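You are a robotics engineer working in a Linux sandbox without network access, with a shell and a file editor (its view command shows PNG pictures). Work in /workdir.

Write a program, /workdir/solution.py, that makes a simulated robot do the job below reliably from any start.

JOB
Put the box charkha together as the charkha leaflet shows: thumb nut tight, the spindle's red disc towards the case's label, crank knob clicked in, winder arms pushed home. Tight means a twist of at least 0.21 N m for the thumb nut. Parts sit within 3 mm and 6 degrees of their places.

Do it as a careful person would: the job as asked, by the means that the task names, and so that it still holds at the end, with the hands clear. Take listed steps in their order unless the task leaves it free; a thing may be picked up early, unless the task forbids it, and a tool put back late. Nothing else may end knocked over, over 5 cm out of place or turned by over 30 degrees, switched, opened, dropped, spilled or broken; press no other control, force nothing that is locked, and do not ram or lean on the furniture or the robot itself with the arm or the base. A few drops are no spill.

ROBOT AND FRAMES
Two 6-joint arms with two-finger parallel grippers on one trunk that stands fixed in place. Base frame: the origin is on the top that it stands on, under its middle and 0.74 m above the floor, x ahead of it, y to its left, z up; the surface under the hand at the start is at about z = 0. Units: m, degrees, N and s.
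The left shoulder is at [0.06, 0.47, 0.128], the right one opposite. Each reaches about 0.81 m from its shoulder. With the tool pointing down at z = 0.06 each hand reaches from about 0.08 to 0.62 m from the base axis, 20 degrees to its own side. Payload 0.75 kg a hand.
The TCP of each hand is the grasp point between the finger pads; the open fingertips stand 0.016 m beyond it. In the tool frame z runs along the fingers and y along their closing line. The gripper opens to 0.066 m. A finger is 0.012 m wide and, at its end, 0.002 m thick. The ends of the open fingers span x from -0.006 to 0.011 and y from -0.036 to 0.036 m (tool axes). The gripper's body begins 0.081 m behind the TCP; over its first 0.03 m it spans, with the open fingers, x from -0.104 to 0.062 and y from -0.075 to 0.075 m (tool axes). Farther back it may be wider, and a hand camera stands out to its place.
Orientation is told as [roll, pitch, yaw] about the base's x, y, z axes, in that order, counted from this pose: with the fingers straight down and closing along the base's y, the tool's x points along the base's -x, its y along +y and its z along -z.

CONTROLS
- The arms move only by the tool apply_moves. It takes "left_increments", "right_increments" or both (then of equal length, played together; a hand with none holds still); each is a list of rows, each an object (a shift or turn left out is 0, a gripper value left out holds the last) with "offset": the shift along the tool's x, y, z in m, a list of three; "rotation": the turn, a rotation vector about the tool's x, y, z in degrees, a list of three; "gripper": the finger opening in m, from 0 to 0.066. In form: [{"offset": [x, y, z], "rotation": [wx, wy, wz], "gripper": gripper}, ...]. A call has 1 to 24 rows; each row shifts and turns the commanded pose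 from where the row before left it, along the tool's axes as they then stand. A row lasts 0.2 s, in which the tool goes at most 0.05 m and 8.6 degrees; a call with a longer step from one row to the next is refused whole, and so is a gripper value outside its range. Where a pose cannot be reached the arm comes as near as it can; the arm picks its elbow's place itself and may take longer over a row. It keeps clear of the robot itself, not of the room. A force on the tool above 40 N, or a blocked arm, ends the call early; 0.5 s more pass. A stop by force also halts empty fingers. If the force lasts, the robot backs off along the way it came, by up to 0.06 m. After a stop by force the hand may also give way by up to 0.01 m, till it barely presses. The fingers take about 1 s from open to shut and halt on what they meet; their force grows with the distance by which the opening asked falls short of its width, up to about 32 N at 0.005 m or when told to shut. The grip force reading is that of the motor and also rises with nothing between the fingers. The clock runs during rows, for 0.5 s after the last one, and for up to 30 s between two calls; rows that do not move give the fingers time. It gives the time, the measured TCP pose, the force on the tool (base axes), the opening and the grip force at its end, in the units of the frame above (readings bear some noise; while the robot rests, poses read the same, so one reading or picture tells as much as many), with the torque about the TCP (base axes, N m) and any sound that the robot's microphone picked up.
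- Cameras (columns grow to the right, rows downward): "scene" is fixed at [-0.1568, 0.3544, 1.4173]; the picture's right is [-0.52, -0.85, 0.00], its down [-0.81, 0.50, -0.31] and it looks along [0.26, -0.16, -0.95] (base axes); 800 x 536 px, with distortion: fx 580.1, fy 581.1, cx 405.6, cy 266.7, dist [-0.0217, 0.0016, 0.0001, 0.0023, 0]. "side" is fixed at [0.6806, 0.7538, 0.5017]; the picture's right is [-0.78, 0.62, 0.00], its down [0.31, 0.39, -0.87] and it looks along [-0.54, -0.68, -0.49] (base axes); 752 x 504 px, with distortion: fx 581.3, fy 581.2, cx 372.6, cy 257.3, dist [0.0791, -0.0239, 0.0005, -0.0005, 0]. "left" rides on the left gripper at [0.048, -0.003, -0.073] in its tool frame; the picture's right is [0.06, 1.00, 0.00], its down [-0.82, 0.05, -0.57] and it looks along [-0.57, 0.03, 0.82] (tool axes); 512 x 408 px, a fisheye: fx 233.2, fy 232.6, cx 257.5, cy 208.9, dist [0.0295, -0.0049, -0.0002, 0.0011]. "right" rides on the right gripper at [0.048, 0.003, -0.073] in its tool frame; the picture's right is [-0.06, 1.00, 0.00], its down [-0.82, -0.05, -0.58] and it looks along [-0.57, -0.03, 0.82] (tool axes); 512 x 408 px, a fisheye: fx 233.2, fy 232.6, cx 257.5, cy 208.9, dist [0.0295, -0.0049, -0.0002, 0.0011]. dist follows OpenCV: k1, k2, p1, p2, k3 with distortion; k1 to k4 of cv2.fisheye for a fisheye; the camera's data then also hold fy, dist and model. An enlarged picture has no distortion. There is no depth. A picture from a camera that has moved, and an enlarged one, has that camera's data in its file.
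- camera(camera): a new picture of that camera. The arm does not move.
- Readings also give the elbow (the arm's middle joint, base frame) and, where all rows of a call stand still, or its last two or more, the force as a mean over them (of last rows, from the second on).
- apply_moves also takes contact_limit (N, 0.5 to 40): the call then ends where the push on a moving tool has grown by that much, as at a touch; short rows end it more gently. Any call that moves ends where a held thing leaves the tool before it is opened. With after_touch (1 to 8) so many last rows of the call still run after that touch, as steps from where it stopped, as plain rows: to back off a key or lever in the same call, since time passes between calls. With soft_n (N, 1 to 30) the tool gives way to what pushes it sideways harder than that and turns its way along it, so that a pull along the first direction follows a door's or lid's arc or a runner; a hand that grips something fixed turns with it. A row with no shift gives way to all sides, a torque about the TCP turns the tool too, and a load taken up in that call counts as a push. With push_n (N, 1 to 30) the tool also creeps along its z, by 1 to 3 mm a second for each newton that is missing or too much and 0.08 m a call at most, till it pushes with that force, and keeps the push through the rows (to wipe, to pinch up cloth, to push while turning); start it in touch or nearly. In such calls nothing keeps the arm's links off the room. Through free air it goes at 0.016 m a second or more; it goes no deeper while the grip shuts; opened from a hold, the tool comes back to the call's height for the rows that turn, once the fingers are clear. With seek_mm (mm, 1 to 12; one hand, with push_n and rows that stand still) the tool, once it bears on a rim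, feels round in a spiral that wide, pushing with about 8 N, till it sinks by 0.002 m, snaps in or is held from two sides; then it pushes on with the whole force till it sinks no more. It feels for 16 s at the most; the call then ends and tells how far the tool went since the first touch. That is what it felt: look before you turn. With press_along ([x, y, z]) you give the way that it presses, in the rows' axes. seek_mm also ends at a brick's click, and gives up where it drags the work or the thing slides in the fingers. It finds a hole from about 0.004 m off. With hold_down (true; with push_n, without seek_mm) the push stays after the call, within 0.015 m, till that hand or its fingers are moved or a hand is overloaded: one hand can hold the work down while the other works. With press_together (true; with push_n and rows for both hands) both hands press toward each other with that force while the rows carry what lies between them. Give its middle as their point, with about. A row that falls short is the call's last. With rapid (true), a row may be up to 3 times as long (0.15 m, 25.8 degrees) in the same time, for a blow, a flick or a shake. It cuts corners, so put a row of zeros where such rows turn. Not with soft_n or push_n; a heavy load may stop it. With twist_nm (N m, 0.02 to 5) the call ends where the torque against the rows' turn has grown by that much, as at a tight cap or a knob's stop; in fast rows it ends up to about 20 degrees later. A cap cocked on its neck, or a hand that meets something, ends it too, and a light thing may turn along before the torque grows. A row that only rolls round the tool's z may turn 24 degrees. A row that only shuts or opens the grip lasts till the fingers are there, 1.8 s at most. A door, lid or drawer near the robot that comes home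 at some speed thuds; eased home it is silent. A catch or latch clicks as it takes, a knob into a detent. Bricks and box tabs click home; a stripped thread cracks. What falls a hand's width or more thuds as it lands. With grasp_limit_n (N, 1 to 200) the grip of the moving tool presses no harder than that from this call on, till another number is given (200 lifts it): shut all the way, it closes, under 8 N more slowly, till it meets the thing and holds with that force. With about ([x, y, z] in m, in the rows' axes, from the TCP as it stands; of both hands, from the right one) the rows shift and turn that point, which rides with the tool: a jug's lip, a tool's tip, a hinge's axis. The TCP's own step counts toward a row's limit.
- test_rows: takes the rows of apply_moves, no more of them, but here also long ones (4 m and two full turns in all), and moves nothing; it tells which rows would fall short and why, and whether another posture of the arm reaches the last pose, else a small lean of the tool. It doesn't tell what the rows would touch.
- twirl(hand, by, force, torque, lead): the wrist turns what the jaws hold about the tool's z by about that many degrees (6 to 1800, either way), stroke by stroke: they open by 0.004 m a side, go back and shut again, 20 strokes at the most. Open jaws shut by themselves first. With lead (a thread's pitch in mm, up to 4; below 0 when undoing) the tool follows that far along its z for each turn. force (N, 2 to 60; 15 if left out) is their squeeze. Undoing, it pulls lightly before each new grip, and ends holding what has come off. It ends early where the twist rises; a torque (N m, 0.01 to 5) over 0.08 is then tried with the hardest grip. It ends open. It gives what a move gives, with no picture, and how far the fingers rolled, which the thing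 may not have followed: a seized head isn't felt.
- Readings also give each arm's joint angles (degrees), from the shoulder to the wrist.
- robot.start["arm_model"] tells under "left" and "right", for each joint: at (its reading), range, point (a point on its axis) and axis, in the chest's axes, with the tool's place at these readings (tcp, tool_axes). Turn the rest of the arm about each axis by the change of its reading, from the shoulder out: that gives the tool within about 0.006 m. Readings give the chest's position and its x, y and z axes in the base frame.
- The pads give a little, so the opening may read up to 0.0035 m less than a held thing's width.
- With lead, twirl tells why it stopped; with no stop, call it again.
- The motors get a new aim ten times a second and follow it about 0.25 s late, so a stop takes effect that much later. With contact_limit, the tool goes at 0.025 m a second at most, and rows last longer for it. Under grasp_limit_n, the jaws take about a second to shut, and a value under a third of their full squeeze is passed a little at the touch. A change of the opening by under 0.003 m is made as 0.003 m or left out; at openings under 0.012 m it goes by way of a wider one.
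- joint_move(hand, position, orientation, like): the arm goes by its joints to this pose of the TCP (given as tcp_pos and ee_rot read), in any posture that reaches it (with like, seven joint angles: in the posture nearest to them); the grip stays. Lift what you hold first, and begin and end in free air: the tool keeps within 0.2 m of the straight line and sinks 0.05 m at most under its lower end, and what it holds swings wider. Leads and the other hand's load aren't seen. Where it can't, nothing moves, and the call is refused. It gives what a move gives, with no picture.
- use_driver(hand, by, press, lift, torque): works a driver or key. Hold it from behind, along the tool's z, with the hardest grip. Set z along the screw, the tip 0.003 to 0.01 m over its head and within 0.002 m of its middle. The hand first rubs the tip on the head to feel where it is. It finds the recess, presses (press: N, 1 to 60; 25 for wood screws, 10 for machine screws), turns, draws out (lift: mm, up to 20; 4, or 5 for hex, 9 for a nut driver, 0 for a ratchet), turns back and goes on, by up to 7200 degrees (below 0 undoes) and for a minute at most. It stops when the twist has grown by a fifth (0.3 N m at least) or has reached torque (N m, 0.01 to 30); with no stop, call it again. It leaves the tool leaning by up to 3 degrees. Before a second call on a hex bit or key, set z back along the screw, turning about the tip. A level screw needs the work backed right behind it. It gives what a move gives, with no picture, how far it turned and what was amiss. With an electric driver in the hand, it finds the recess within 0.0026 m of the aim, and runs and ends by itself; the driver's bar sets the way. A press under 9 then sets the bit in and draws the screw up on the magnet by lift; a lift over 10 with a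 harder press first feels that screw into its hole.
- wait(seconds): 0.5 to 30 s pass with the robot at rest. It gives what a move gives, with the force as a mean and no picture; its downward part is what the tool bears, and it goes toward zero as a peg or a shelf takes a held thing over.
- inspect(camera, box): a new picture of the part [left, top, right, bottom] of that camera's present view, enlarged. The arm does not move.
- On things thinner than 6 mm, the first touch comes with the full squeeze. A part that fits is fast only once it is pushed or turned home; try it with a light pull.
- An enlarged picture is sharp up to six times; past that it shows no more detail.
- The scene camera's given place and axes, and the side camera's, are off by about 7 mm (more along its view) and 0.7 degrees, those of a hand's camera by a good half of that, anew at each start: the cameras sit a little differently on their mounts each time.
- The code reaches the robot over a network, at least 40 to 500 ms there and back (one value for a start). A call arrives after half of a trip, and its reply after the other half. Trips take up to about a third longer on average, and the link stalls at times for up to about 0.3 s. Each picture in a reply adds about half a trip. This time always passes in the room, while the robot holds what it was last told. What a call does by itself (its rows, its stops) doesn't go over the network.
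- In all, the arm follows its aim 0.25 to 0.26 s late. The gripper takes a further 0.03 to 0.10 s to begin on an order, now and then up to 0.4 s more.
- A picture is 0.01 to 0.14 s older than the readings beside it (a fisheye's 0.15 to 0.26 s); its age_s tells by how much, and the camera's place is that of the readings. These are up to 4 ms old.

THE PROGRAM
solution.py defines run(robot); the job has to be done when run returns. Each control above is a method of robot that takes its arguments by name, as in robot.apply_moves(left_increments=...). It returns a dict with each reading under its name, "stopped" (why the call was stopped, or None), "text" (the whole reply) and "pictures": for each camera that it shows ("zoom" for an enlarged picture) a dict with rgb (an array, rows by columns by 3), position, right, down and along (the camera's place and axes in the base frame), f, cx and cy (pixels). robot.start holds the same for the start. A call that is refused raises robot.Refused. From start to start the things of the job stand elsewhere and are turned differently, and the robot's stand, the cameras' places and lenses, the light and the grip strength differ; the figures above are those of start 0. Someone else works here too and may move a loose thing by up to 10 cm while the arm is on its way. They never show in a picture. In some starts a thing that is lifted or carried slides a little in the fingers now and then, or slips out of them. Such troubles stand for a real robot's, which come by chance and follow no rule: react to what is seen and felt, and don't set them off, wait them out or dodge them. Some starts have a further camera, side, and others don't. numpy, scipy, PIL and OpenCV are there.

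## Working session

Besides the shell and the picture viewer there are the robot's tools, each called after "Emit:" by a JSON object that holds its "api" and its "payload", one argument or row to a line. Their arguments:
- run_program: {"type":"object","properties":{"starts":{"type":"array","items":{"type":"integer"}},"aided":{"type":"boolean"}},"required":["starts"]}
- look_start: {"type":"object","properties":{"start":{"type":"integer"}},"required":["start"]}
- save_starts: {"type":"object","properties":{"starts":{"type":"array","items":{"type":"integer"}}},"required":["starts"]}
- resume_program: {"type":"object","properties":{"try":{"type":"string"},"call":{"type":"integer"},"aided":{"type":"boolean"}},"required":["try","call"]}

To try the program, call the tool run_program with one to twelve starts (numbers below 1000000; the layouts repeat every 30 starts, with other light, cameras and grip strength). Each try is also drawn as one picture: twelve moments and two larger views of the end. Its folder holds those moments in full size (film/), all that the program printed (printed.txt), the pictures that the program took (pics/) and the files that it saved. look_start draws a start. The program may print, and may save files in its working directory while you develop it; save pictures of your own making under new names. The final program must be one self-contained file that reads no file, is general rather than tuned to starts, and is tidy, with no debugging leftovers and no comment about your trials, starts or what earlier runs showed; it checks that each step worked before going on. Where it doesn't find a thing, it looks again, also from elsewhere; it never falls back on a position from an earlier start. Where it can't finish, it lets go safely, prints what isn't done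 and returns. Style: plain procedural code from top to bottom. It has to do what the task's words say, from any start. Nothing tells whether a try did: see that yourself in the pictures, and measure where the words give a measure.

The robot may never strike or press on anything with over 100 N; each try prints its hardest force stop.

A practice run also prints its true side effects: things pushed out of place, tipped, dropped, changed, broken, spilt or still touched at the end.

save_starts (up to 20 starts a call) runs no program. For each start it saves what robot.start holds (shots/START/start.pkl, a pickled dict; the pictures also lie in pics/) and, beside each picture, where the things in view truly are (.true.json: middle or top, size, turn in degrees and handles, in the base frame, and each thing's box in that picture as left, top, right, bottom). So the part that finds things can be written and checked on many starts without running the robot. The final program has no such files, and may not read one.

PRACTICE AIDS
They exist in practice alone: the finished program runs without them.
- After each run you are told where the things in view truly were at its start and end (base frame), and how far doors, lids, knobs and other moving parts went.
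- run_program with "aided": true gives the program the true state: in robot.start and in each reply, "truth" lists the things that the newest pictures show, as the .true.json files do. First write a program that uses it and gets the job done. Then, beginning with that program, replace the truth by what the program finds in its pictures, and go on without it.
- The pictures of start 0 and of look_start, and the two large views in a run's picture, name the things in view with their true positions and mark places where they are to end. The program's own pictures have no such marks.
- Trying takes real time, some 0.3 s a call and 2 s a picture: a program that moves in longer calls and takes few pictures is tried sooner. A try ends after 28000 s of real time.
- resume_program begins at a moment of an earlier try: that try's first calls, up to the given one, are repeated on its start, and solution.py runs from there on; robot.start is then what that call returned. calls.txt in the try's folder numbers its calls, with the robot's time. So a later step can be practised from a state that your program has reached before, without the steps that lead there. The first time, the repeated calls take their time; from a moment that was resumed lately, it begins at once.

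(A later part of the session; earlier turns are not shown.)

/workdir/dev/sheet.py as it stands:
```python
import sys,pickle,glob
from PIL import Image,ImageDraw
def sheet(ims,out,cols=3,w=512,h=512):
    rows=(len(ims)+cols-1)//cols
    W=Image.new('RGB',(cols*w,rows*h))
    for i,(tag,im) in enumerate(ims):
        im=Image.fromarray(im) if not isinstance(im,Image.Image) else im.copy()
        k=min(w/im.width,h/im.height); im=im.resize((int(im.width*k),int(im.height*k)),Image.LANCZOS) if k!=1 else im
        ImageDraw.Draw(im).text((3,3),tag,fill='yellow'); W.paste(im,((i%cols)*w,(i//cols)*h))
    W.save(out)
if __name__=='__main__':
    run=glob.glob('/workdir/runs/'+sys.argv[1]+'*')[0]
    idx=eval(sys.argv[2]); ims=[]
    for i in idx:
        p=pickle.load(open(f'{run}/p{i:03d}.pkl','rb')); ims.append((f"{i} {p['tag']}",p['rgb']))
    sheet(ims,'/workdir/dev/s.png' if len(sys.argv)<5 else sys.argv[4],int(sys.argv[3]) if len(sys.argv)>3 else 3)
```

View /workdir/dev/s.png

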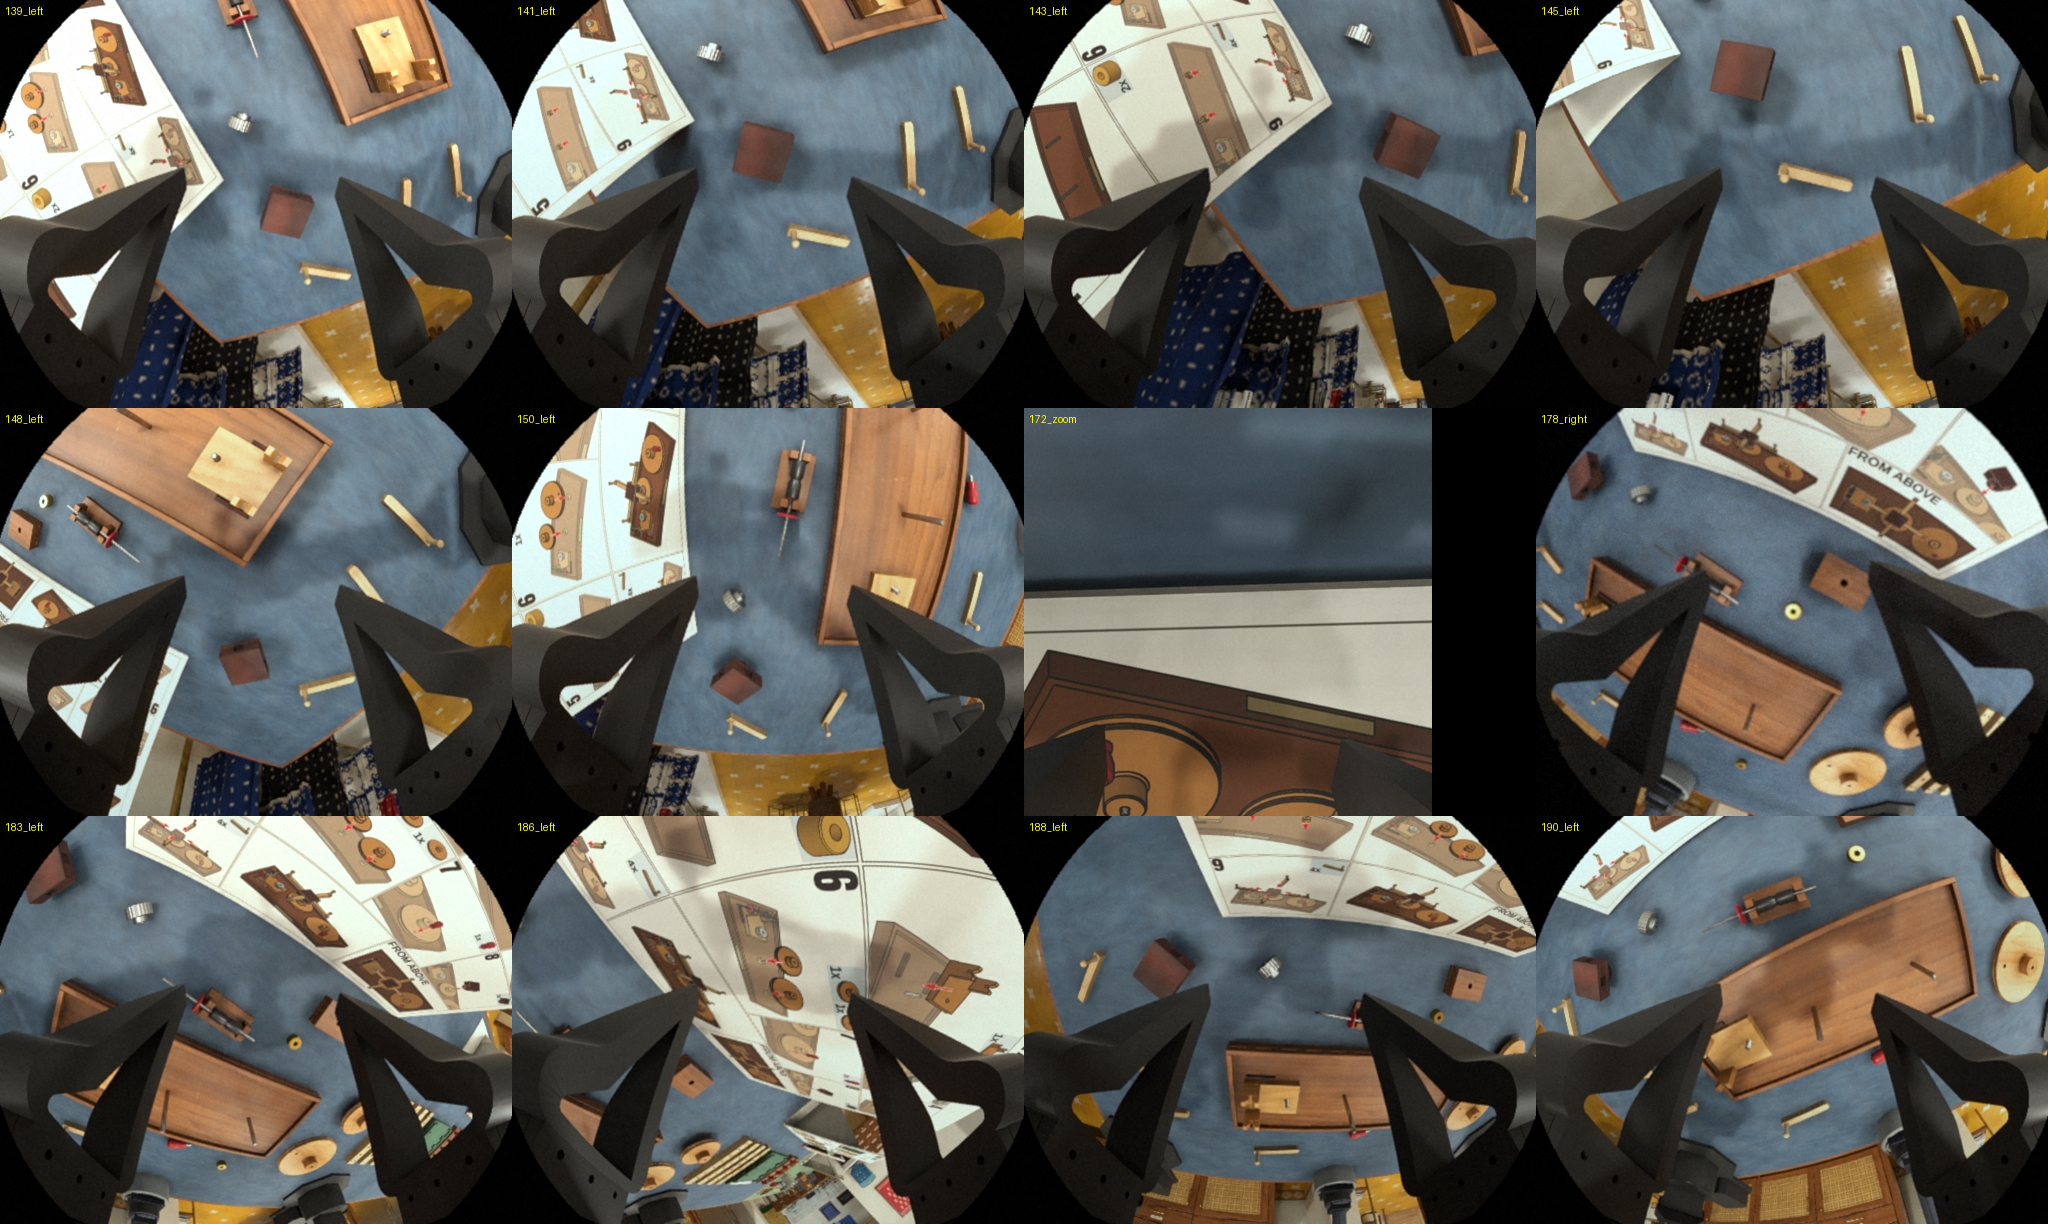

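```bash
cd /workdir && sed -n 1976,2525p solution.py
```

```text
# ---------------------------------------------------------------- measuring a seat

def mouth_of(s):
    return apply(s["pose"], s["tip"]) + s["out"] * s["stroke"]


def in_sight(scene, eye, points):
    to = np.reshape(points, (-1, 3)) - eye
    return cast(scene, eye, unit(to))[0] > norm(to, axis=1) - 4 * MM


def find_hole(wheel, view):
    """Turn the large wheel's pose to the dark spot of its crank hole. Returns whether that is to be seen."""
    angles = np.arange(0, 360, 0.4) * DEG
    middles = np.c_[np.cos(angles), np.sin(angles), 0 * angles] * CRANK_X + UP * DISC_TOP
    points = apply(wheel["pose"], (middles[:, None] + np.vstack([circle(r, 0, n=12) for r in (2.1, 4.2)])) * MM)
    u = pixels(view, apply(inv(view["pose"]), points))
    bright = read_at(cv2.GaussianBlur(toned(view)[..., 0], (0, 0), 1), u)
    seen = in_sight([*solids(), *view["hiders"]], view["pose"][:3, 3], points[:, 12::3]).reshape(-1, 4).all(1)
    seen &= in_picture(view, u).all(1)
    contrast = (np.percentile(bright[:, 12:], 20, axis=1) - bright[:, :12].mean(1)) * seen
    k = contrast.argmax()
    if contrast[k] < 0.7:
        return False
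    near = np.arange(k - 8, k + 9)
    angle = np.average(near, weights=np.maximum(contrast[near % len(angles)] - 0.5 * contrast[k], 0)) * angles[1]
    M = wheel["pose"] @ pose(rot_z(angle))
    finer, score, _ = fit(CRANK_HOLE, M, [view], [0.4 * MM, 0.4 * MM, 0.01 * MM, 1e-4, 1e-4, 1.2 * DEG])
    relocate(wheel, finer if score > 0.6 else M)
    return True


def measure_case(views, doubt):
    """Fit the case in the pictures, with the small wheel once that is on. Returns whether they show it clearly."""
    case, wheels = the("case"), [t for t in of_kind("small wheel") if t["fitted"]]
    M, model = case["pose"], join(MODELS["case"], *[placed(MODELS[t["kind"]], t["seat"]["local"]) for t in wheels])
    for k in (doubt, doubt / 3) if doubt > 1 else (doubt,):
        spread = about_camera(views[0], M, 1.5 * MM * k, 0.3 * DEG * k)
        M, score, _ = fit(model, M, views, spread, solids(case, *wheels))
    if score > SURE:
        relocate(case, M)
    return score > SURE


def lose_sight(thing):
    the("case")["doubted"] = True
    raise Trouble("the %s is not seen clearly" % thing["kind"])


def fit_part(thing, start, views, shifts, turns):
    """Fit a part of the assembly in the pictures. Returns the score and the pose."""
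    spread = loose(thing["kind"], start, np.multiply(shifts, MM), np.multiply(turns, DEG))
    M, score, _ = fit(MODELS[thing["kind"]], start, views, spread, solids(thing))
    return score, M


def measure_base(arm, s, wide, doubt):
    """Where the thing that takes the part is, as this hand sees it just now."""
    base, mouth = s["base"], mouth_of(s)
    in_view = arm["held"] and in_sight(wide["hiders"], wide["pose"][:3, 3], mouth - 3 * MM * UP)[0]
    if base["kind"] == "case":
        if not measure_case([wide, take_picture(arm, mouth[None])] if in_view else [wide], doubt):
            lose_sight(base)
        return
    shifts = np.array([0.7, 0.7, 0.5]) * (1 if measure_case([wide], doubt) else max(1, doubt))
    views = [wide, close_up(arm, base["kind"], base["pose"])]
    score, M = fit_part(base, base["pose"], views, shifts, (0.4, 0.4, 2 * doubt))
    for turn in (-12, 12, -25, 25, -38, 38) if base["kind"] == "winder hub" and score < SURE + 0.1 else ():
        other = fit_part(base, base["pose"] @ pose(rot_z(turn * DEG)), views, shifts, (0.4, 0.4, 5))
        score, M = other if other[0] > score + 0.05 else (score, M)
    if score < SURE - 0.1:
        lose_sight(base)
    relocate(base, M)
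    if base["kind"] == "large wheel" and in_view:
        find_hole(base, take_picture(arm, mouth[None]))


def measure_both(arm, s, doubt):
    """Measure the held part and its seat in the same picture. Returns the tool's pose at the seat, and the seat."""
    thing = arm["held"]
    rest(arm)
    check_hold(arm)
    wide = take_picture(arm)
    if not measure_grip(arm, min(doubt, 1.5), [wide]):
        raise Trouble("the %s is not seen clearly in the fingers" % thing["kind"])
    wide["hiders"][1] = MODELS[thing["kind"]], place_of(thing)
    measure_base(arm, s, wide, doubt)
    s = on_base(s)
    return s["pose"] @ inv(thing["grip"]), s


def spin_to(s, M):
    """A wheel or hub turns freely: take its turn from the part that sits in it at M."""
    base = s["base"]
    if base["kind"] in ("large wheel", "winder hub"):
        turn = heading(apply(inv(base["pose"]), M[:3, 3])) - heading(s["local"][:3, 3])
        relocate(base, base["pose"] @ pose(rot_z(turn)))


def measure_seated(arm, thing):
    """Look at a part on its seat from where the hand is. Returns how well it fits, and its twist off the seat."""
    rest(arm)
    wide, kind = take_picture(arm), thing["kind"]
    measure_base(arm, on_base(thing["seat"]), wide, 2)
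    s = on_base(thing["seat"])
    views = [wide, close_up(arm, kind, s["pose"], 24)]
    shifts = (1.3 if kind == "crank knob" else 0.7) + 1.5 * np.abs(s["out"])
    score, M = fit_part(thing, s["pose"], views, shifts, (0.7, 0.7, 3 if kind == "winder hub" else 0.7))
    for short in np.arange(4 * MM, s["stroke"] + 4 * MM, 5 * MM) if score < SURE + 0.15 else ():
        other = fit_part(thing, above(s["pose"], short, s["out"]), views, shifts + 0.5, (2, 2, 3))
        score, M = other if other[0] > score + 0.05 else (score, M)
    if score > SURE:
        spin_to(s, M)
        thing["pose"] = M
    off = untwist(inv(on_base(s)["pose"]) @ M)
    return score, off


def sits(thing, off):
    """Whether a part that lies by this twist off its seat is home."""
    way = thing["seat"]["local"][:3, :3].T @ thing["seat"]["way"]
    turned = off[3:5 if thing["kind"] in SPINNING else 6]
    return off[:3] @ way < 2.3 * MM and norm(off[:3]) < 4 * MM and norm(turned) < 4.5 * DEG


def check_seated(arm, thing):
    """Make sure that a part sits where it should, looking from other sides before giving it up."""
    kind, seen = thing["kind"], 0
    thing["fitted"] = False
    for look, lean in enumerate((None, (0.5, 0), (0, -0.5), (0, 0.5))):
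        if look == 1 and not seen:
            find_case_again()
        middle = apply(on_base(thing["seat"])["pose"], middle_of(kind))
        for view in look_down(middle, 0.17, way=unit(np.r_[lean, -1])) if lean else ():
            arm = arms[view["arm"]]
        try:
            score, off = measure_seated(arm, thing)
        except Trouble:
            continue
        if score > SURE and sits(thing, off):
            thing["fitted"] = clicked() or thing["tries"] >= 2 if kind == "crank knob" else thing["fast"]
            return
        seen += score > SURE
        if seen == 2:
            break
    if not seen:
        forget(thing)
    raise Trouble("the %s does not sit where it should" % kind)


# ---------------------------------------------------------------- fitting a part to its seat

KNOB_LEAD = -0.9  # mm: the knob's pin is aimed a little to the camera's side of its hole


def peek(arm, hover, s):
    """A pose beside hover from which the camera sees past the fingers and the held part to the seat's mouth."""
    thing, points = arm["held"], obstacles()
    marks = mouth_of(s) + np.vstack([circle(6, 0, n=6), circle(4, -6, n=3)]) * MM
    for distance in np.array([0, 15, 30, 45, 60, 80, 100]) * MM:
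        for a in np.arange(12 if distance else 1) * 30 * DEG:
            way = np.array([np.cos(a), np.sin(a), 0])
            T = above(hover, distance, way)
            eye = T @ arm["mount"]
            hiders = [(seen_fingers(round(arm["width"])), T), (MODELS[thing["kind"]], T @ thing["grip"])]
            path = (aim(arm, above(hover, d, way)) for d in np.linspace(0, distance, 5))
            if (in_picture(arm["lens"], pixels(arm["lens"], apply(inv(eye), marks)), 30).all()
                    and in_sight(hiders, eye[:3, 3], marks).all() and in_range(aim(arm, T), 0.5)
                    and all(arm_gap(arm, q, arm["width"], points, thing) > 10 * MM for q in path)):
                return T
    return hover


def line_up(arm, seats):
    """Bring the held part before its seat, in line with it. Returns the tool's pose at the seat, and the seat."""
    thing = arm["held"]
    for _ in range(4):
        planned, s = reach_with_load(arm, [on_base(s) for s in seats])
        s["local"] = inv(s["base"]["pose"]) @ s["pose"]
        hover = above(above(planned, s["stroke"] + 15 * MM, s["out"]), 18 * MM)
        travel(arm, peek(arm, hover, s))
        M = planned
        for doubt in (3, 0.5, 0.5, 0.5):
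            before, (M, s) = M, measure_both(arm, s, doubt)
            change = (M - before)[:3, 3]
            askew = -thing["grip"][2, 2] < np.cos(4 * DEG) or norm(thing["grip"][:2, 3]) > 2.5 * MM
            if askew and thing["kind"] == "thumb nut":
                raise Trouble("the thumb nut sits askew in the fingers")
            if norm(rotvec(inv(planned) @ M)) > 6 * DEG or norm((M - planned)[:3, 3]) > 12 * MM:
                break
            if doubt < 1 and norm(change - s["out"] * (change @ s["out"])) < 0.8 * MM:
                return M, s
            if doubt > 1:
                move(arm, M @ inv(planned) @ hover)
                move(arm, above(M, s["stroke"] + 15 * MM, s["out"]))
            settle(arm, above(M, s["stroke"] + 5 * MM, s["out"]), -s["out"], 0.8 * MM)
    raise Trouble("the %s does not come into line with its seat" % thing["kind"])


def short_of(arm, M, s):
    return (tool_pose(arm) - M)[:3, 3] @ s["out"]


def slip_on(arm, seats):
    """Run the held part a little way onto a seat, aiming round about if it misses. Returns as line_up does."""
    thing = arm["held"]
    for ahead, aside in ((0, 0), (0, 0), (1.6, 0), (-1.6, 0), (0, 1.5), (0, -1.5), (3.2, 0), (-3.2, 0)):
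        M, s = line_up(arm, seats)
        ahead = KNOB_LEAD - ahead if thing["kind"] == "crank knob" else ahead
        aim_off = (ahead * np.cross(M[:3, 1], s["out"]) + aside * M[:3, 1]) * MM
        thing.update(seat=s, fast=thing["kind"] != "thumb nut")
        approach(arm, above(shift(*aim_off) @ M, s["stroke"] + 5 * MM, s["out"]), -s["out"], beyond=12 * MM)
        if s["stroke"] - short_of(arm, M, s) > 3.5 * MM:
            return pose(M[:3, :3], tool_pose(arm)[:3, 3] - s["out"] * short_of(arm, M, s)), s
        lift(arm)
    raise Trouble("the %s does not go on" % thing["kind"])


def slide_home(arm, M, s, extra=3 * MM):
    """Lead the part along its seat in stages, with a light push at the end, unless it sticks before."""
    goal = short_of(arm, M, s)
    while goal > -extra and short_of(arm, M, s) < goal + 5 * MM:
        goal = goal - 20 * MM if goal > 24 * MM else -extra
        move(arm, above(M, goal, s["out"]), 4 * MM, above(M, short_of(arm, M, s), s["out"]))


def grip_anew(arm, back):
    """Open the fingers round the nut, turn the wrist back and shut them again."""
    set_fingers(arm, 36, slack=False)
    roll(arm, -back)
    set_fingers(arm, 0, slack=False)
    check_hold(arm)


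def hover_at(arm, M):
    """Set the command so that the tool stays at M as the joints' friction lets go, whatever the wrist's roll."""
    q = np.r_[aim(arm, M)[:5], arm["command"][5]]
    play(arm, [q + droop(q)] * 2)


def twist_on(arm, enough, steps):
    """Turn the nut on in small steps till the twist is enough or it works out of the pads. Returns the twist."""
    twists, reached = [0.0], 0.0
    while len(twists) <= (steps if reached > 0.08 else 7) and reached < enough and holding(arm, 2.4):
        roll(arm, 4 * DEG)
        twists.append(arm["torque"][2] - np.median(arm["idle twists"]))
        reached = max(reached, np.mean(twists[-2:]))
    return reached


def run_down(arm, M, s):
    """Run the nut down its thread with long strokes of the wrist, till it is snug."""
    nut, M, start = arm["held"], above(M, 2 * MM), tool_pose(arm)
    hover_at(arm, M)
    for _ in range(16):
        if roll(arm, 160 * DEG - arm["command"][5], 14 * DEG, twist_nm=0.15):
            check_hold(arm)
            hover_at(arm, M)
            if arm["q"][5] > 130 * DEG:
                grip_anew(arm, 150 * DEG)
            nut["snug"] = twist_on(arm, 0.11, 7) > 0.1
            if nut["snug"]:
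                break
        else:
            arm["idle twists"].append(arm["torque"][2])
            relocate(s["base"], shift(*(tool_pose(arm) - start)[:2, 3], 0) @ s["base"]["pose"])
            start = tool_pose(arm)
            grip_anew(arm, 320 * DEG)


def tighten(arm, M, s):
    """Give the snug nut its last twist; if that falls short several times, the best is taken as it is."""
    nut = arm["held"]
    twist = twist_on(arm, NUT_AIM, 16)
    nut.update(snug=twist > 0.08, twists=[*nut.get("twists", []), twist])
    nut["fast"] = twist > NUT_ENOUGH or nut["snug"] and len(nut["twists"]) >= 4


def turned_by(base):
    """How far a wheel or hub is turned from where the leaflet shows it."""
    angle = heading((inv(seats_for(base["kind"])[0]["pose"]) @ base["pose"])[:, 0])
    return wrap(angle, np.pi / 2 if base["kind"] == "winder hub" else 2 * np.pi)


def swing_true(arm, s):
    """Turn a wheel or hub back by the part in the hand."""
    base = s["base"]
    for _ in range(12):
        spin_to(s, place_of(arm["held"]))
        error = turned_by(base)
        goal = about(base["pose"][:3, 3], rot_z(-np.clip(error, -12 * DEG, 12 * DEG))) @ tool_pose(arm)
        if abs(error) < 2 * DEG or not in_range(aim(arm, goal), 0.5):
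            return
        move(arm, goal, 3 * MM)


def clicked():
    return any("snap" in sound or "click" in sound for sound in sounds)


def press_till_click(arm, forces):
    for force in forces:
        if not clicked():
            play(arm, [arm["command"]] * 15, push_n=force, press_along=(-tool_pose(arm)[2, :3]).tolist())


def click_home(arm, M, s):
    slide_home(arm, M, s)
    press_till_click(arm, (11, 15, 18))
    if clicked():
        swing_true(arm, s)


def push_home(arm, M, s):
    """Push a winder arm into its socket, harder and truer in line each time, till joints and picture show it home."""
    for extra in (5, 8, 11):
        slide_home(arm, M, s, extra * MM)
        short = short_of(arm, M, s)
        arm["trim"] = arm["trim"] + 0.7 * (aim(arm, above(M, short, s["out"])) - arm["q"])
        M, s = measure_both(arm, s, 0.7)
        if short < -0.8 * MM and short_of(arm, M, s) < 1.2 * MM:
            break
    swing_true(arm, s)


def reach_in_place(thing, options):
    """The arm, hold and tool pose for working on a part that has begun to go on its seat."""
    place = site(thing, [spot(thing["pose"])], 0)
    _, arm, hold = cheapest([(hold["cost"], arm, hold) for hold in options for arm in arms.values()], place)
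    if arm is None:
        raise Trouble("no hand gets at the %s" % thing["kind"])
    return arm, hold, best_reach(arm, hold, place)[1]


def take_nut_anew(nut):
    """Take the nut on its stud: on the wrist's axis to run it down, once it is snug where the pads are widest."""
    deeper = shift(2.8 * MM, 0, -0.7 * MM) if nut.get("snug") else np.eye(4)
    options = [dict(hold, grip=deeper @ hold["grip"]) for hold in holds("thumb nut") if hold["fits"]]
    arm, hold, M = reach_in_place(nut, options)
    grasp(arm, nut, hold, M)
    s = on_base(nut["seat"])
    return arm, above(tool_pose(arm), (s["pose"] - nut["pose"])[2, 3]), s


def finish_knob(knob):
    """Press the knob home from above with the shut fingers."""
    tips = pose(DOWN, np.array([3, 0, 41 + 16]) * MM)
    arm, _, M = reach_in_place(knob, [{"grip": inv(tips), "width": 0, "cost": 0}])
    arm["opening"] = 0
    come_down(arm, knob, M)
    press_till_click(arm, (16, 22, 28))
    rise(arm)
    return arm


# ---------------------------------------------------------------- the steps of the leaflet

NUT_AIM, NUT_ENOUGH, NUT_TIGHT = 0.31, 0.255, 0.21
STRAIGHT = np.eye(3)


def seats_for(kind):
    """Where the leaflet has the parts of a kind."""
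    case = the("case")
    if kind == "spindle holder":
        return [seat(case, STRAIGHT, (STUD_X - HOLDER_HOLE, 0, FLOOR), STUD_TOP - FLOOR, tip=(HOLDER_HOLE, 0, 0))]
    if kind == "thumb nut":
        return [seat(case, STRAIGHT, (STUD_X, 0, FLOOR + 12), STUD_TOP - FLOOR - 12)]
    if kind == "spindle":
        return [seat(the("spindle holder"), rot_x(np.pi / 2), (NOTCH_X, 0, 35.3), 17)]
    if kind == "brass bush":
        return [seat(case, STRAIGHT, (x, 0, FLOOR), top - FLOOR)
                for x, top in ((TALL_X, TALL_TOP), (SHORT_X, SHORT_TOP))]
    if kind == "small wheel":
        return [seat(case, STRAIGHT, (TALL_X, 0, FLOOR + 12), TALL_TOP - FLOOR - 12)]
    if kind == "large wheel":
        return [seat(case, rot_z(-50 * DEG), (SHORT_X, 0, FLOOR + 12), SHORT_TOP - FLOOR - 12, keep_turn=3)]
    if kind == "crank knob":
        return [seat(the("large wheel"), STRAIGHT, (CRANK_X, 0, DISC_TOP - 10), 10)]
    if kind == "winder hub":
        return [seat(case, STRAIGHT, (TALL_X, 0, FLOOR + 52), TALL_TOP - FLOOR - 52)]
    return sockets(the("winder hub"))


def sockets(hub):
    return [seat(hub, R, R @ (51.7, 0, SOCKET_Z - 6), 17.3, R[:, 0], (-44, 0, 6))
            for R in (rot_z(k * np.pi / 2) for k in range(4))]


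def free_seats(kind):
    taken = [t["seat"]["local"][:3, 3] for t in of_kind(kind) if t["fitted"]]
    return [s for s in seats_for(kind) if all(norm(s["local"][:3, 3] - p) > 0.02 for p in taken)]


def look_for_hole():
    """Find how the large wheel is turned, by its crank hole."""
    wheel = the("large wheel")
    middle, seen = wheel["pose"][:3, 3], False
    for arm, distance in ((arm, distance) for arm in nearest_arms(middle) for distance in (0.2, 0.26)):
        if look_at(arm, middle, distance):
            rest(arm)
            view = close_up(arm, "large wheel", wheel["pose"])
            score, M = fit_part(wheel, wheel["pose"], [view], (3, 3, 1), (0.3, 0.3, 0.1))
            if score > SURE:
                seen = True
                relocate(wheel, M)
                if find_hole(wheel, view):
                    return
            elif not wheel["fitted"]:
                break
    if not seen and not wheel["fitted"]:
        forget(wheel)
    if not seen or wheel["fitted"]:
        raise Trouble("the large wheel and its hole are not to be seen")


def make_room():
    """Move those winder arms to a free place that would be hard to get at under the finished winder."""
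    hub = {"kind": "winder hub", "pose": seats_for("winder hub")[0]["pose"]}
    winder = [apply(s["pose"], skin_of("winder arm")) for s in sockets(hub)]
    winder.append(apply(hub["pose"], skin_of("winder hub")))
    for thing in of_kind("winder arm"):
        if "seat" not in thing and not thing["failed"]:
            now = site(thing, [spot(thing["pose"])])
            later = dict(now, points=np.vstack([now["points"], *winder]), known={})
            if cheapest(every_hold(thing), later)[0] > min(cheapest(every_hold(thing), now)[0] + 0.7, 5):
                take(thing, sockets(hub), direct=False)


def begun(kind):
    """The nut or the knob, if it stands straight on its seat but is not fast yet."""
    for thing in of_kind(kind):
        if "seat" in thing and (kind == "thumb nut" or kind == "crank knob" and thing["tries"] < 2):
            off = inv(on_base(thing["seat"])["pose"]) @ thing["pose"]
            if norm(off[:2, 3]) < 4 * MM and off[2, 3] < 9 * MM and tilt_of(off) < 6 * DEG:
                thing["tries"] += 1
                return thing


def fit_one(kind):
    """Fit one part of this kind, or go on with one that is begun, and see that it sits."""
    thing = begun(kind)
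    if thing and kind == "crank knob":
        return check_seated(finish_knob(thing), thing)
    if thing:
        arm, M, s = take_nut_anew(thing)
    else:
        if kind == "large wheel" or kind == "crank knob" and "seat" not in the(kind):
            look_for_hole()
        if kind == "winder hub":
            make_room()
        arm = fetch(kind, free_seats(kind))
        thing = arm["held"]
        thing["snug"] = False
        if kind == "crank knob":
            sounds.clear()
        M, s = slip_on(arm, free_seats(kind))
    drive_home = {"thumb nut": tighten if thing["snug"] else run_down,
                  "crank knob": click_home, "winder arm": push_home}
    try:
        drive_home.get(kind, slide_home)(arm, M, s)
    except Trouble as trouble:
        report(trouble)
    let_go(arm)
    check_seated(arm, thing)


def report(trouble):
    print("Mishap:", trouble)


def complete(kind):
    """Fit all parts of a kind, setting things right and trying again after a mishap."""
    for _ in range(8 + 2 * KIT[kind]):
        if not free_seats(kind):
            return
        try:
            clear_hands()
            if doubted():
                find_case_again()
            if kind in missing_kinds():
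                hunt(kind)
            fit_one(kind)
        except Trouble as trouble:
            report(trouble)
    if free_seats(kind):
        raise Trouble("the %s cannot be fitted" % kind)


def touch_up(thing):
    """Take a fitted part once more if it stands proud, or the wheel or hub that it sits in has drifted round."""
    kind, s = thing["kind"], on_base(thing["seat"])
    proud = kind == "winder arm" and (thing["pose"] - s["pose"])[:3, 3] @ s["out"] > 0.3 * MM
    if proud or abs(turned_by(s["base"])) > 3.5 * DEG:
        arm, hold, M = reach_in_place(thing, [h for h in holds(kind) if not proud or h["fits"] and not h["blind"]])
        grasp(arm, thing, hold, M)
        try:
            if proud:
                push_home(arm, *measure_both(arm, s, 1))
            else:
                swing_true(arm, s)
        finally:
            let_go(arm)
        check_seated(arm, thing)


def all_still_sit():
    """Look once more at the parts that later steps could have shifted."""
    for kind in ("spindle", "crank knob", "winder arm"):
        middle = apply(the(kind)["seat"]["base"]["pose"], (0, 0, 30 * MM))
        for thing in of_kind(kind):
            try:
                for view in look_down(middle, 0.2):
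                    check_seated(arms[view["arm"]], thing)
                if kind != "spindle":
                    touch_up(thing)
            except Trouble as trouble:
                report(trouble)
    return not any(free_seats(kind) for kind in ORDER)


def leave():
    """Put down what is held and take both hands out of the way."""
    for step in (clear_hands, clear_hands, *[lambda arm=arm: park(arm) for arm in arms.values() if not arm["parked"]]):
        try:
            step()
        except Trouble as trouble:
            report(trouble)


ORDER = ["spindle holder", "thumb nut", "spindle", "brass bush", "small wheel", "large wheel", "crank knob",
         "winder hub", "winder arm"]


def run(robot):
    set_up_arms(robot)
    try:
        survey()
        for _ in range(3):
            for kind in ORDER:
                complete(kind)
            if all_still_sit():
                break
    except Exception as trouble:
        report(trouble)
    leave()
    left = [kind for kind in ORDER if sum(t["fitted"] for t in of_kind(kind)) < KIT[kind]]
    left += ["thumb nut tight" for nut in of_kind("thumb nut") if max(nut.get("twists", [0])) < NUT_TIGHT]
    left += ["crank knob clicked in"] * (not clicked())
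    print("Not done: " + ", ".join(left) if left else "The charkha is put together.")
```

```bash
cd /workdir && sed -n 590,957p solution.py; cat dev/lib.py; cat runs/037_start103/pics/139_left.json; cat dev/t_drop.py; cat dev/slips.py
```

```text
class Trouble(Exception):
    """An attempt at a step did not work out."""


def links(arm, q):
    """The elbow, the wrist and the tool's pose for the joint angles q."""
    R = rot_z(q[0]) @ rot_y(q[1])
    elbow = arm["shoulder"] + R @ UPPER_ARM
    R = R @ rot_y(q[2])
    wrist = elbow + R[:, 2] * FOREARM
    R = R @ rot_z(q[3]) @ rot_y(q[4]) @ rot_z(q[5])
    return elbow, wrist, pose(R, wrist + R[:, 2] * HAND)


def joint_angles(arm, M):
    """The joint angles for a pose of the tool, elbow up."""
    w = M[:3, 3] - M[:3, 2] * HAND - arm["shoulder"]
    d, upper, crank = norm(w), norm(UPPER_ARM), np.arctan2(UPPER_ARM[0], UPPER_ARM[2])
    bend = np.arccos(max(-1, min(1, (d * d - upper ** 2 - FOREARM ** 2) / (2 * upper * FOREARM))))
    lean = np.arctan2(np.hypot(w[0], w[1]), w[2]) - np.arctan2(FOREARM * np.sin(bend), upper + FOREARM * np.cos(bend))
    W = (rot_z(heading(w)) @ rot_y(lean + bend)).T @ M[:3, :3]
    return np.array([heading(w), lean - crank, bend + crank, np.arctan2(W[1, 2], W[0, 2]),
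                     np.arccos(max(-1, min(1, W[2, 2]))), np.arctan2(W[2, 1], -W[2, 0])])


def tool_pose(arm, q=None):
    """Where the tool truly is when the joints read q, by the arm's calibration."""
    return shift(*arm["errors"][6:]) @ links(arm, (arm["q"] if q is None else q) + arm["errors"][:6])[2]


def aim(arm, M):
    """The joint readings at which the tool truly is at M."""
    return joint_angles(arm, shift(*-arm["errors"][6:]) @ M) - arm["errors"][:6]


def in_range(q, spare=0.0):
    return bool((q > LOWEST + spare * LEEWAY).all() and (q < HIGHEST - spare * LEEWAY).all())


def droop(q):
    """How far each joint's command lies from the middle of the band in which its friction holds it."""
    return np.radians([0, -0.6 - np.sin(q[1] + 0.2), -0.48 * np.sin(q[1] + q[2]), 0, 0, 0])


def friction(q):
    """How far each joint trails its command while it turns."""
    return np.radians([0.33, 0.55 + 0.3 * abs(np.sin(q[1] + 0.2)), 0.42, 0.14, 0.18, 0.28])


def ask(arm, control, **arguments):
    """Work one of the robot's controls. Returns its reply."""
    try:
        return getattr(arm["robot"], control)(**arguments)
    except arm["robot"].Refused as refusal:
        raise Trouble("%s was refused (%s)" % (control, refusal))


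def take_readings(reply):
    for name, arm in arms.items():
        R = Rotation.from_euler("xyz", reply[name + "_ee_rot"], degrees=True).as_matrix()
        arm["q"] = joint_angles(arm, pose(R @ DOWN, reply[name + "_tcp_pos"]))
        arm["width"] = reply[name + "_grip_width"] / MM
        arm["force"], arm["torque"] = np.array(reply[name + "_contact_force"]), np.array(reply[name + "_ft_torque"])
    sounds.extend(line for line in reply.get("text", "").split("\n") if line.startswith("heard"))
    return reply


def set_up_arms(robot):
    arms.clear()
    for name in ("left", "right"):
        shoulder = np.add(robot.start["arm_model"][name]["point"][1], robot.start["chest position"])
        arms[name] = {"name": name, "robot": robot, "shoulder": shoulder, "errors": np.zeros(9), "trim": np.zeros(6),
                      "opening": OPEN, "held": None, "parked": False, "sightings": [], "idle twists": [0.07]}
    take_readings(robot.start)
    for name, arm in arms.items():
        arm["lens"] = dict(robot.start["pictures"][name])
        arm["mount"], arm["rays"] = inv(tool_pose(arm)) @ camera_pose(arm["lens"]), pixel_rays(arm["lens"])
        lose_command(arm)


def lose_command(arm):
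    """After a stop of either hand the commanded pose is the measured one, but only roughly so."""
    arm["command"], arm["exact"] = arm["q"], False


def renew_command(arm):
    """In free air, set the commanded pose anew if it is known only roughly."""
    if arm["exact"]:
        return
    q = np.clip(arm["q"] + droop(arm["q"]), LOWEST, HIGHEST)
    M = links(arm, q)[2]
    try:
        take_readings(arm["robot"].joint_move(
            hand=arm["name"], position=M[:3, 3].tolist(),
            orientation=Rotation.from_matrix(M[:3, :3] @ DOWN).as_euler("xyz", degrees=True).tolist()))
        arm["command"], arm["exact"] = q, True
    except arm["robot"].Refused:
        pass


def play(arm, commands, **options):
    """Take the commanded joint angles through these values, a row each or more. Returns the last reply."""
    rows, last = [], arm["command"]
    for command in commands:
        count = 1
        while True:
            poses = [links(arm, q)[2] for q in np.linspace(last, command, count + 1)]
            steps = [untwist(inv(A) @ B) for A, B in zip(poses, poses[1:])]
            if all(norm(s[:3]) < 0.045 and norm(s[3:]) < 8.4 * DEG for s in steps):
                break
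            count += 1 + count // 8
        rows += [{"offset": s[:3].tolist(), "rotation": np.degrees(s[3:]).tolist()} for s in steps]
        last = command
    if arm["opening"] != arm.get("told"):
        rows[len(rows) > 1]["gripper"] = arm["opening"] * MM
        arm["told"] = arm["opening"]
    for k in range(0, len(rows), 24):
        reply = take_readings(ask(arm, "apply_moves", **{arm["name"] + "_increments": rows[k:k + 24]}, **options))
        if reply["stopped"] or "out of reach" in reply["text"]:
            lose_command(arm)
            reply["stopped"] = reply["stopped"] or "out of reach"
            return reply
    arm["command"] = last
    if "push_n" in options:
        lose_command(arm)
    return reply


def follow(arm, path, **options):
    """Lead the joints along a path of readings, allowing for their droop and friction."""
    commands = []
    for before, q in zip([arm["q"], *path], path):
        step = q - before
        way = np.clip(step / (0.06 * np.abs(step).max() + 1e-9), -1, 1)
        commands.append(q + droop(q) + arm["trim"] + way * friction(q))
    return play(arm, commands + commands[-1:], **options)


def slide(arm, goal, step=0.02, start=None, **options):
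    """Move the tool in a straight line."""
    start = tool_pose(arm) if start is None else start
    way, turn = goal[:3, 3] - start[:3, 3], rotvec(inv(start) @ goal)
    count = int(max(norm(way) / step, norm(turn) / (8 * DEG))) + 1
    path = [aim(arm, pose(start[:3, :3] @ rot(turn * s), start[:3, 3] + way * s))
            for s in np.arange(1, count + 1) / count]
    if not all(in_range(q) for q in path):
        raise Trouble("a straight move is out of reach")
    return follow(arm, path, **options)


def move(arm, goal, step=0.02, start=None):
    """The same, where nothing should be in the way."""
    stopped = slide(arm, goal, step, start)["stopped"]
    if stopped:
        raise Trouble("the %s hand was stopped (%s)" % (arm["name"], stopped))


def approach(arm, goal, way, beyond=0.0):
    """Draw back, then run up to the goal along way, and so far past it, with every joint turning one way."""
    q = aim(arm, goal)
    run_up = aim(arm, shift(*-way * 10 * MM) @ goal) - q
    run_up = np.where(np.abs(run_up) < 0.5 * DEG, np.where(run_up < 0, -0.5, 0.5) * DEG, run_up)
    path = [q + run_up * s for s in (1, 1, 0.7, 0.4, 0.15, 0)]
    path += [aim(arm, shift(*way * d) @ goal) for d in np.linspace(0, beyond, 1 + int(beyond / (2 * MM)))[1:]]
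    if not all(in_range(q) for q in path):
        raise Trouble("the place is out of reach")
    stopped = follow(arm, path)["stopped"]
    if stopped:
        raise Trouble("the %s hand was stopped (%s)" % (arm["name"], stopped))


def settle(arm, goal, way, tolerance):
    """Approach the goal again and again, trimming the command, until the joints' friction leaves the tool in line."""
    q = aim(arm, goal)
    for attempt in range(4):
        approach(arm, goal, way)
        off = tool_pose(arm)[:3, 3] - goal[:3, 3]
        aside, turned = norm(off - way * (off @ way)), norm(rotvec(inv(goal) @ tool_pose(arm)))
        gain = 0.8 if norm(off) > 2.5 * MM else 1 / (attempt + 2)
        arm["trim"] = np.clip(arm["trim"] + gain * (q - arm["q"]), -2 * DEG, 2 * DEG)
        if max(aside, 0.07 * turned, abs(off @ way) / 2) < tolerance * (1.5 if attempt > 1 else 1):
            return


def roll(arm, angle, pace=22 * DEG, **options):
    """Turn the wrist alone. Returns why it was stopped, or None."""
    count = int(abs(angle) / pace) + 1
    rows = [{"rotation": [0, 0, float(angle / count / DEG)]}] * count
    reply = take_readings(ask(arm, "apply_moves", **{arm["name"] + "_increments": rows}, **options))
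    arm["command"] = arm["command"] + angle * np.eye(6)[5]
    if reply["stopped"]:
        lose_command(arm)
    return reply["stopped"]


def rest(arm):
    """Let the arm come to rest, so that the next picture is not older than its last move."""
    take_readings(ask(arm, "wait", seconds=0.5))


def set_fingers(arm, width, slack=True):
    """Open or shut the fingers; with the arm slack, it does not spring when they let go."""
    arm["opening"] = width
    return play(arm, [arm["q"] + droop(arm["q"]) if slack and arm["exact"] else arm["command"]] * 2)


# ---------------------------------------------------------------- keeping clear of things

things = []
last_seen = {}
false_alarms = []


def add_thing(kind, M, **more):
    things.append({"kind": kind, "pose": M, "fitted": False, "tries": 0, "failed": [], **more})
    return things[-1]


def of_kind(kind):
    return [t for t in things if t["kind"] == kind]


def the(kind):
    return of_kind(kind)[0]


def forget(thing):
    last_seen[thing["kind"]] = apply(thing["pose"], middle_of(thing["kind"]))
    things[:] = [t for t in things if t is not thing]


def dismiss(thing):
    """Forget a thing that was not as it seemed; a find at the same place must be surer from now on."""
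    forget(thing)
    false_alarms.append(last_seen[thing["kind"]])


def relocate(thing, M):
    """Set a thing's pose, and take along all that sits on it."""
    change = M @ inv(thing["pose"])
    for other in things:
        if "seat" in other and other["seat"]["base"] is thing:
            relocate(other, change @ other["pose"])
    thing["pose"] = M


def doubted():
    """Whether the case may have been moved."""
    return any(case.get("doubted") for case in of_kind("case"))


def in_hand(thing):
    return any(arm["held"] is thing for arm in arms.values())


def obstacles(*but):
    """Surface points of all that stands on the table."""
    return np.vstack([apply(t["pose"], t["points"] if "points" in t else skin_of(t["kind"])) for t in things
                      if not in_hand(t) and not any(t is b for b in but)]).astype(np.float32)


def clutter(*but):
    """The ground plan of the same, without the case's floor, for asking distances."""
    points = obstacles(*but)
    inside = (np.abs(apply(inv(the("case")["pose"]), points)[:, :2]) < (0.182, 0.072)).all(1)
    return cKDTree(points[~inside | (points[:, 2] > (FLOOR + 1) * MM), :2])


def room_round(kind, M, others):
    return others.query(apply(M, skin_of(kind)[::5])[:, :2])[0].min()


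def gap_to(model, M, points, most=0.03):
    """How far a model at M keeps from the points, up to most."""
    points = points[(np.abs(points - M[:3, 3]) < 0.27).all(1)]
    local, gap = (points - M[:3, 3]) @ M[:3, :3], most
    for c in model["cells"]:
        near = local[(np.abs(local - c["middle"]) < c["radius"] + most).all(1)]
        if len(near):
            gap = min(gap, (near @ c["planes"][:, :3].T - c["planes"][:, 3]).max(1).min())
    return gap


def lowest(model, M):
    return min((c["corners"] @ M[2, :3]).min() for c in model["cells"]) + M[2, 3]


def arm_gap(arm, q, opening, points, load=None):
    """How far the hand, with its load, and the forearm keep from the points, the table and the upper arm."""
    elbow, wrist, _ = links(arm, q)
    M = tool_pose(arm, q)
    hand = gripper(round(opening))
    gap = min(gap_to(hand, M, points), lowest(hand, M) + 6 * MM,
              gap_to(hand, M, np.linspace(arm["shoulder"], elbow, 12), 0.07) - 0.04)
    high = points[points[:, 2] > min(elbow[2], wrist[2]) - 0.08]
    if len(high):
        along = np.clip((high - elbow) @ (wrist - elbow) / FOREARM ** 2, 0, 1)
        gap = min(gap, norm(high - elbow - along[:, None] * (wrist - elbow), axis=1).min() - 0.045)
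    if load:
        model, M = MODELS[load["kind"]], M @ load["grip"]
        gap = min(gap, gap_to(model, M, points), lowest(model, M))
    return gap


def raised(arm, M, height):
    """Joint angles with the tool at that height over M, drawn towards the shoulder if it cannot reach."""
    inward = unit((arm["shoulder"] - M[:3, 3]) * (1, 1, 0))
    rise = max(0, height - M[2, 3])
    for pull in np.linspace(0, 1.2 * rise, 9):
        q = aim(arm, shift(*(inward * pull + UP * rise)) @ M)
        if in_range(q, 0.3):
            return q


def spaced(arm, a, b, gap):
    """Joint angles on the way from a to b, with the hand moving about so far from one to the next."""
    A, B = tool_pose(arm, a), tool_pose(arm, b)
    way = norm(A[:3, 3] - B[:3, 3]) + 0.12 * np.abs(b - a)[3:].max()
    return list(np.linspace(a, b, int(way / gap) + 2)[1:])


def route(arm, goal):
    """The lowest way to the goal, up, across and down, that keeps well clear of everything."""
    points, here, end = obstacles(), tool_pose(arm), aim(arm, goal)

    def gap(q):
        return arm_gap(arm, q, max(arm["width"], arm["opening"]), points, arm["held"])

    least = min(gap(arm["q"]), gap(end), 4 * MM) - 2 * MM
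    for height in (0, 0.07, 0.1, 0.13, 0.16, 0.2, 0.25, 0.31)[5 * doubted():]:
        first, last = raised(arm, here, height), raised(arm, goal, height)
        if first is None or last is None:
            continue
        up, down = spaced(arm, arm["q"], first, 0.02), spaced(arm, last, end, 0.02)
        if all(gap(q) > 14 * MM for q in [first, *spaced(arm, first, last, 0.015)]) and all(
                gap(q) > least for q in up + down):
            return [*up, first, last, last, *down] if height else [end]


def travel(arm, goal):
    """Take the tool to the goal through free air."""
    for other in arms.values():
        if other is not arm and not other["parked"]:
            park(other)
    if arm["parked"]:
        lose_command(arm)
        renew_command(arm)
    arm["parked"] = False
    go(arm, goal)


def go(arm, goal):
    """The same, without heeding the other hand."""
    path = route(arm, goal) if in_range(aim(arm, goal)) else None
    if path is None:
        raise Trouble("there is no clear way for the %s hand" % arm["name"])
    arm["trim"] = np.zeros(6)
    stopped = follow(arm, path)["stopped"]
    if stopped:
        raise Trouble("the %s hand was stopped on its way (%s)" % (arm["name"], stopped))
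    renew_command(arm)


def park(arm):
    side = np.sign(arm["shoulder"][1])
    go(arm, pose(rot_z(-0.3 * side) @ DOWN, (0.3, 0.45 * side, 0.27)))
    arm["parked"] = True

import glob,pickle,sys,json,time,os
exec(compile(''.join(open(f).read() for f in sorted(glob.glob('/workdir/src/*.py'))),'src','exec'))
from PIL import Image
from sheet import sheet
np.set_printoptions(precision=2,suppress=True,linewidth=200)
def note(*a): print(*[('%.2f'%x if isinstance(x,float) else x) for x in a])
def keep(v): pass
def rundir(r): return glob.glob(f'/workdir/runs/{r}')[0]
def views_of(run,idx=None):
    d=rundir(run); V=pickle.load(open(d+'/views.pkl','rb'))
    F=[f for f in sorted(glob.glob(d+'/pics/*.png')) if not os.path.basename(f).startswith('000_')]
    F=F[len(F)-len(V):] if len(F)>len(V)+1 else F
    out=[]
    for k in (range(len(V)) if idx is None else idx):
        V[k]['rgb']=np.array(Image.open(F[k]).convert('RGB')); out.append(V[k])
    return out
def draw(v,items,others=(),scale=1,gamma=.8):
    im=cv2.resize((255*(v['rgb']/255.)**gamma).astype(np.uint8),None,fx=scale,fy=scale,interpolation=cv2.INTER_CUBIC)
    for k,(m,M) in enumerate(items):
        s=outline(m,M,v,[o for j,o in enumerate(items) if j!=k]+list(others),4/scale,1500)
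        for p in (pixels(v,apply(inv(v['pose'])@M,s['X']))+.5)*scale-.5:
            x,y=int(round(p[0])),int(round(p[1])); im[y,x:x+2]=[(0,255,0),(0,255,255),(255,0,255)][k%3]
    return im
from truth import truth,start as start_of
def fake(run):
    V=views_of(run); arms.clear(); things.clear()
    for v in V:
        if v['arm'] not in arms and v.get('model')=='fisheye':
            arms[v['arm']]={'name':v['arm'],'shoulder':v['shoulder'],'errors':v['errors'].copy(),'mount':v['mount'],'sightings':[],'held':None,'rays':pixel_rays(v),'q':v['q'],'trim':np.zeros(6),'width':66,'opening':66}
    for v in V:
        v.setdefault('hand',[(seen_fingers(round(v['width'])),np.eye(4))]); aimed(v)
    return V
CASE={1:(.3,.18),6:(.3,.08)}
def true_case(s):
    c=[t for t in truth(s%30) if 'case' in t['name']]
    return upright([*(c[0]['centre'][:2] if c else CASE[s%30]),0],-np.pi/2)
S13=[0,1,6,9,14,15,17,21,26,29]
def calibrated(s):
    V=fake(f'013_start{s}'); E,C=pickle.load(open('/workdir/dev/cal13.pkl','rb'))[s]
    for h,(e,m) in E.items(): arms[h]['errors']=e; arms[h]['mount']=m
    return [aimed(v) for v in V if v.get('model')=='fisheye' and v['width']>60],C
def true_things(s,C):
    K=C@inv(true_case(s)); out=[]
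    for t in truth(s%30):
        if t['name'] not in MODELS or 'leaf' in t['name']: continue
        M=upright([*t['centre'][:2],0],t['yaw']*DEG)
        out.append((t['name'],K@M,t))
    return out

def stream(f):
    out=[]
    if os.path.exists(f):
        with open(f,'rb') as h:
            try:
                while True: out.append(pickle.load(h))
            except Exception: pass
    return out
def record(*a): pass
def load(run):
    d=rundir(run); V=stream(d+'/views.pks')
    F=[f for f in sorted(glob.glob(d+'/pics/*.png'),key=lambda f:int(os.path.basename(f).split('_')[0])) if not os.path.basename(f).startswith('000_')]
    F=F[len(F)-len(V):]
    for v,f in zip(V,F): v['file']=f
    return V,stream(d+'/fits.pks')
def ready(v):
    if 'rgb' not in v: v['rgb']=np.array(Image.open(v['file']).convert('RGB'))
    a={'errors':v['errors'],'shoulder':v['shoulder']}
    v['tool']=tool_pose(a,v['q']); v['pose']=v['tool']@v['mount']
    v['hand']=[(seen_fingers(round(v['width'])),np.eye(4))]+([(MODELS[v['held'][0]],v['held'][1])] if v['held'] else [])
    v['hiders']=[(m,v['tool']@M) for m,M in v['hand']]
    return v
def others_of(v,kind,M):
    return [(MODELS[k],P) for k,P,f in v['things'] if not (k==kind.replace('wheel with hole','large wheel') and norm(P[:3,3]-M[:3,3])<.012)]
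{"position": [0.4494, 0.1543, 0.2711], "right": [-0.8797, 0.4753, -0.0145], "down": [0.4059, 0.7665, 0.4977], "along": [0.2476, 0.432, -0.8673], "f": 233.2, "cx": 257.5, "cy": 208.9, "fy": 232.6, "dist": [0.0295, -0.0049, -0.0002, 0.0011], "model": "fisheye", "age_s": 0.222}# t_drop.py seed count "kind substrings" : plan chains for dropped parts
from t_plan import *
def assemble_before(kind):
    for k in ORDER[:ORDER.index(kind)]:
        for t in of_kind(k):
            s=free_seats(k)[0]; t.update(pose=s['pose'],seat=s,fitted=True)
def drop(seed,kinds):
    rng=np.random.default_rng(seed); s=int(rng.integers(30)); kind=kinds[rng.integers(len(kinds))]
    C=layout(s); assemble_before(kind)
    if kind not in [t['kind'] for t in things] or not all(of_kind(k) for k in ORDER[:ORDER.index(kind)]): return None
    t=of_kind(kind)[rng.integers(len(of_kind(kind)))]; st=stances(kind); k=int(rng.integers(len(st))); k=k or int(rng.integers(len(st)))
    pts=obstacles(t); goal=free_seats(kind)[0]['pose'][:3,3]
    for _ in range(200):
        f=rng.choice([0,0,rng.uniform()]); p=(t['pose'][:3,3]*(1-f)+goal*f+rng.normal(0,.025,3))*(1,1,0)
        if (np.abs(apply(inv(C),p)[:2])<(.18,.07)).all(): p[2]=.0162
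        M=upright(p,rng.uniform(0,7))@st[k]
        if gap_to(MODELS[kind],M,pts[pts[:,2]>p[2]+.001])>.001: break
    else: return None
    t['pose']=M; return s,kind,t,k
if __name__=='__main__':
  kinds=[k for k in ORDER if any(w in k for w in sys.argv[3].split(','))]
  for seed in eval(sys.argv[1]) if sys.argv[1][0]=='[' else range(int(sys.argv[1]),int(sys.argv[1])+int(sys.argv[2])):
    try: d=drop(seed,kinds)
    except IndexError: d=None
    if not d: continue
    s,kind,t,k=d; t0=time.time(); L=[]; lib.note=lambda *a:L.append(a); txt=[]; p=np.round(t['pose'][:3,3]*100)
    try:
        for n in range(5):
            arm,hold,M,stop=plan_carry(t,free_seats(kind)); a=L[-1]; txt.append('%s%.1f/%d%s'%(a[3][0],a[2],a[-1],'' if a[-3]==3 else '!%d'%a[-3]))
            if stop is None: break
            t['pose']=stop['pose']
        else: txt.append('LOOP')
    except Trouble as e: txt.append('FAIL '+str(e)[:14])
    print(seed,'L%d'%s,kind.split()[-1],'st%d'%k,p,'>'.join(txt),'%.0fs'%(time.time()-t0),flush=True)
import glob,re,sys,collections
D=collections.defaultdict(list)
for f in sorted(sum([glob.glob('/workdir/runs/%s_*/log.txt'%r) for r in sys.argv[1:]],[])):
    kind=None;n=0
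    for l in open(f):
        m=re.search(r'MARK fetched (.*) cpu',l)
        if m: kind=m.group(1)
        m=re.search(r'slip on (\S+)',l)
        if m:
            n+=1
            if float(m.group(1))>3.5: D[kind].append((n,f.split('start')[1].split('/')[0])); n=0
for k,v in D.items(): print(k,len(v),['%s:%d'%(s,n) for n,s in v if n>1])
```

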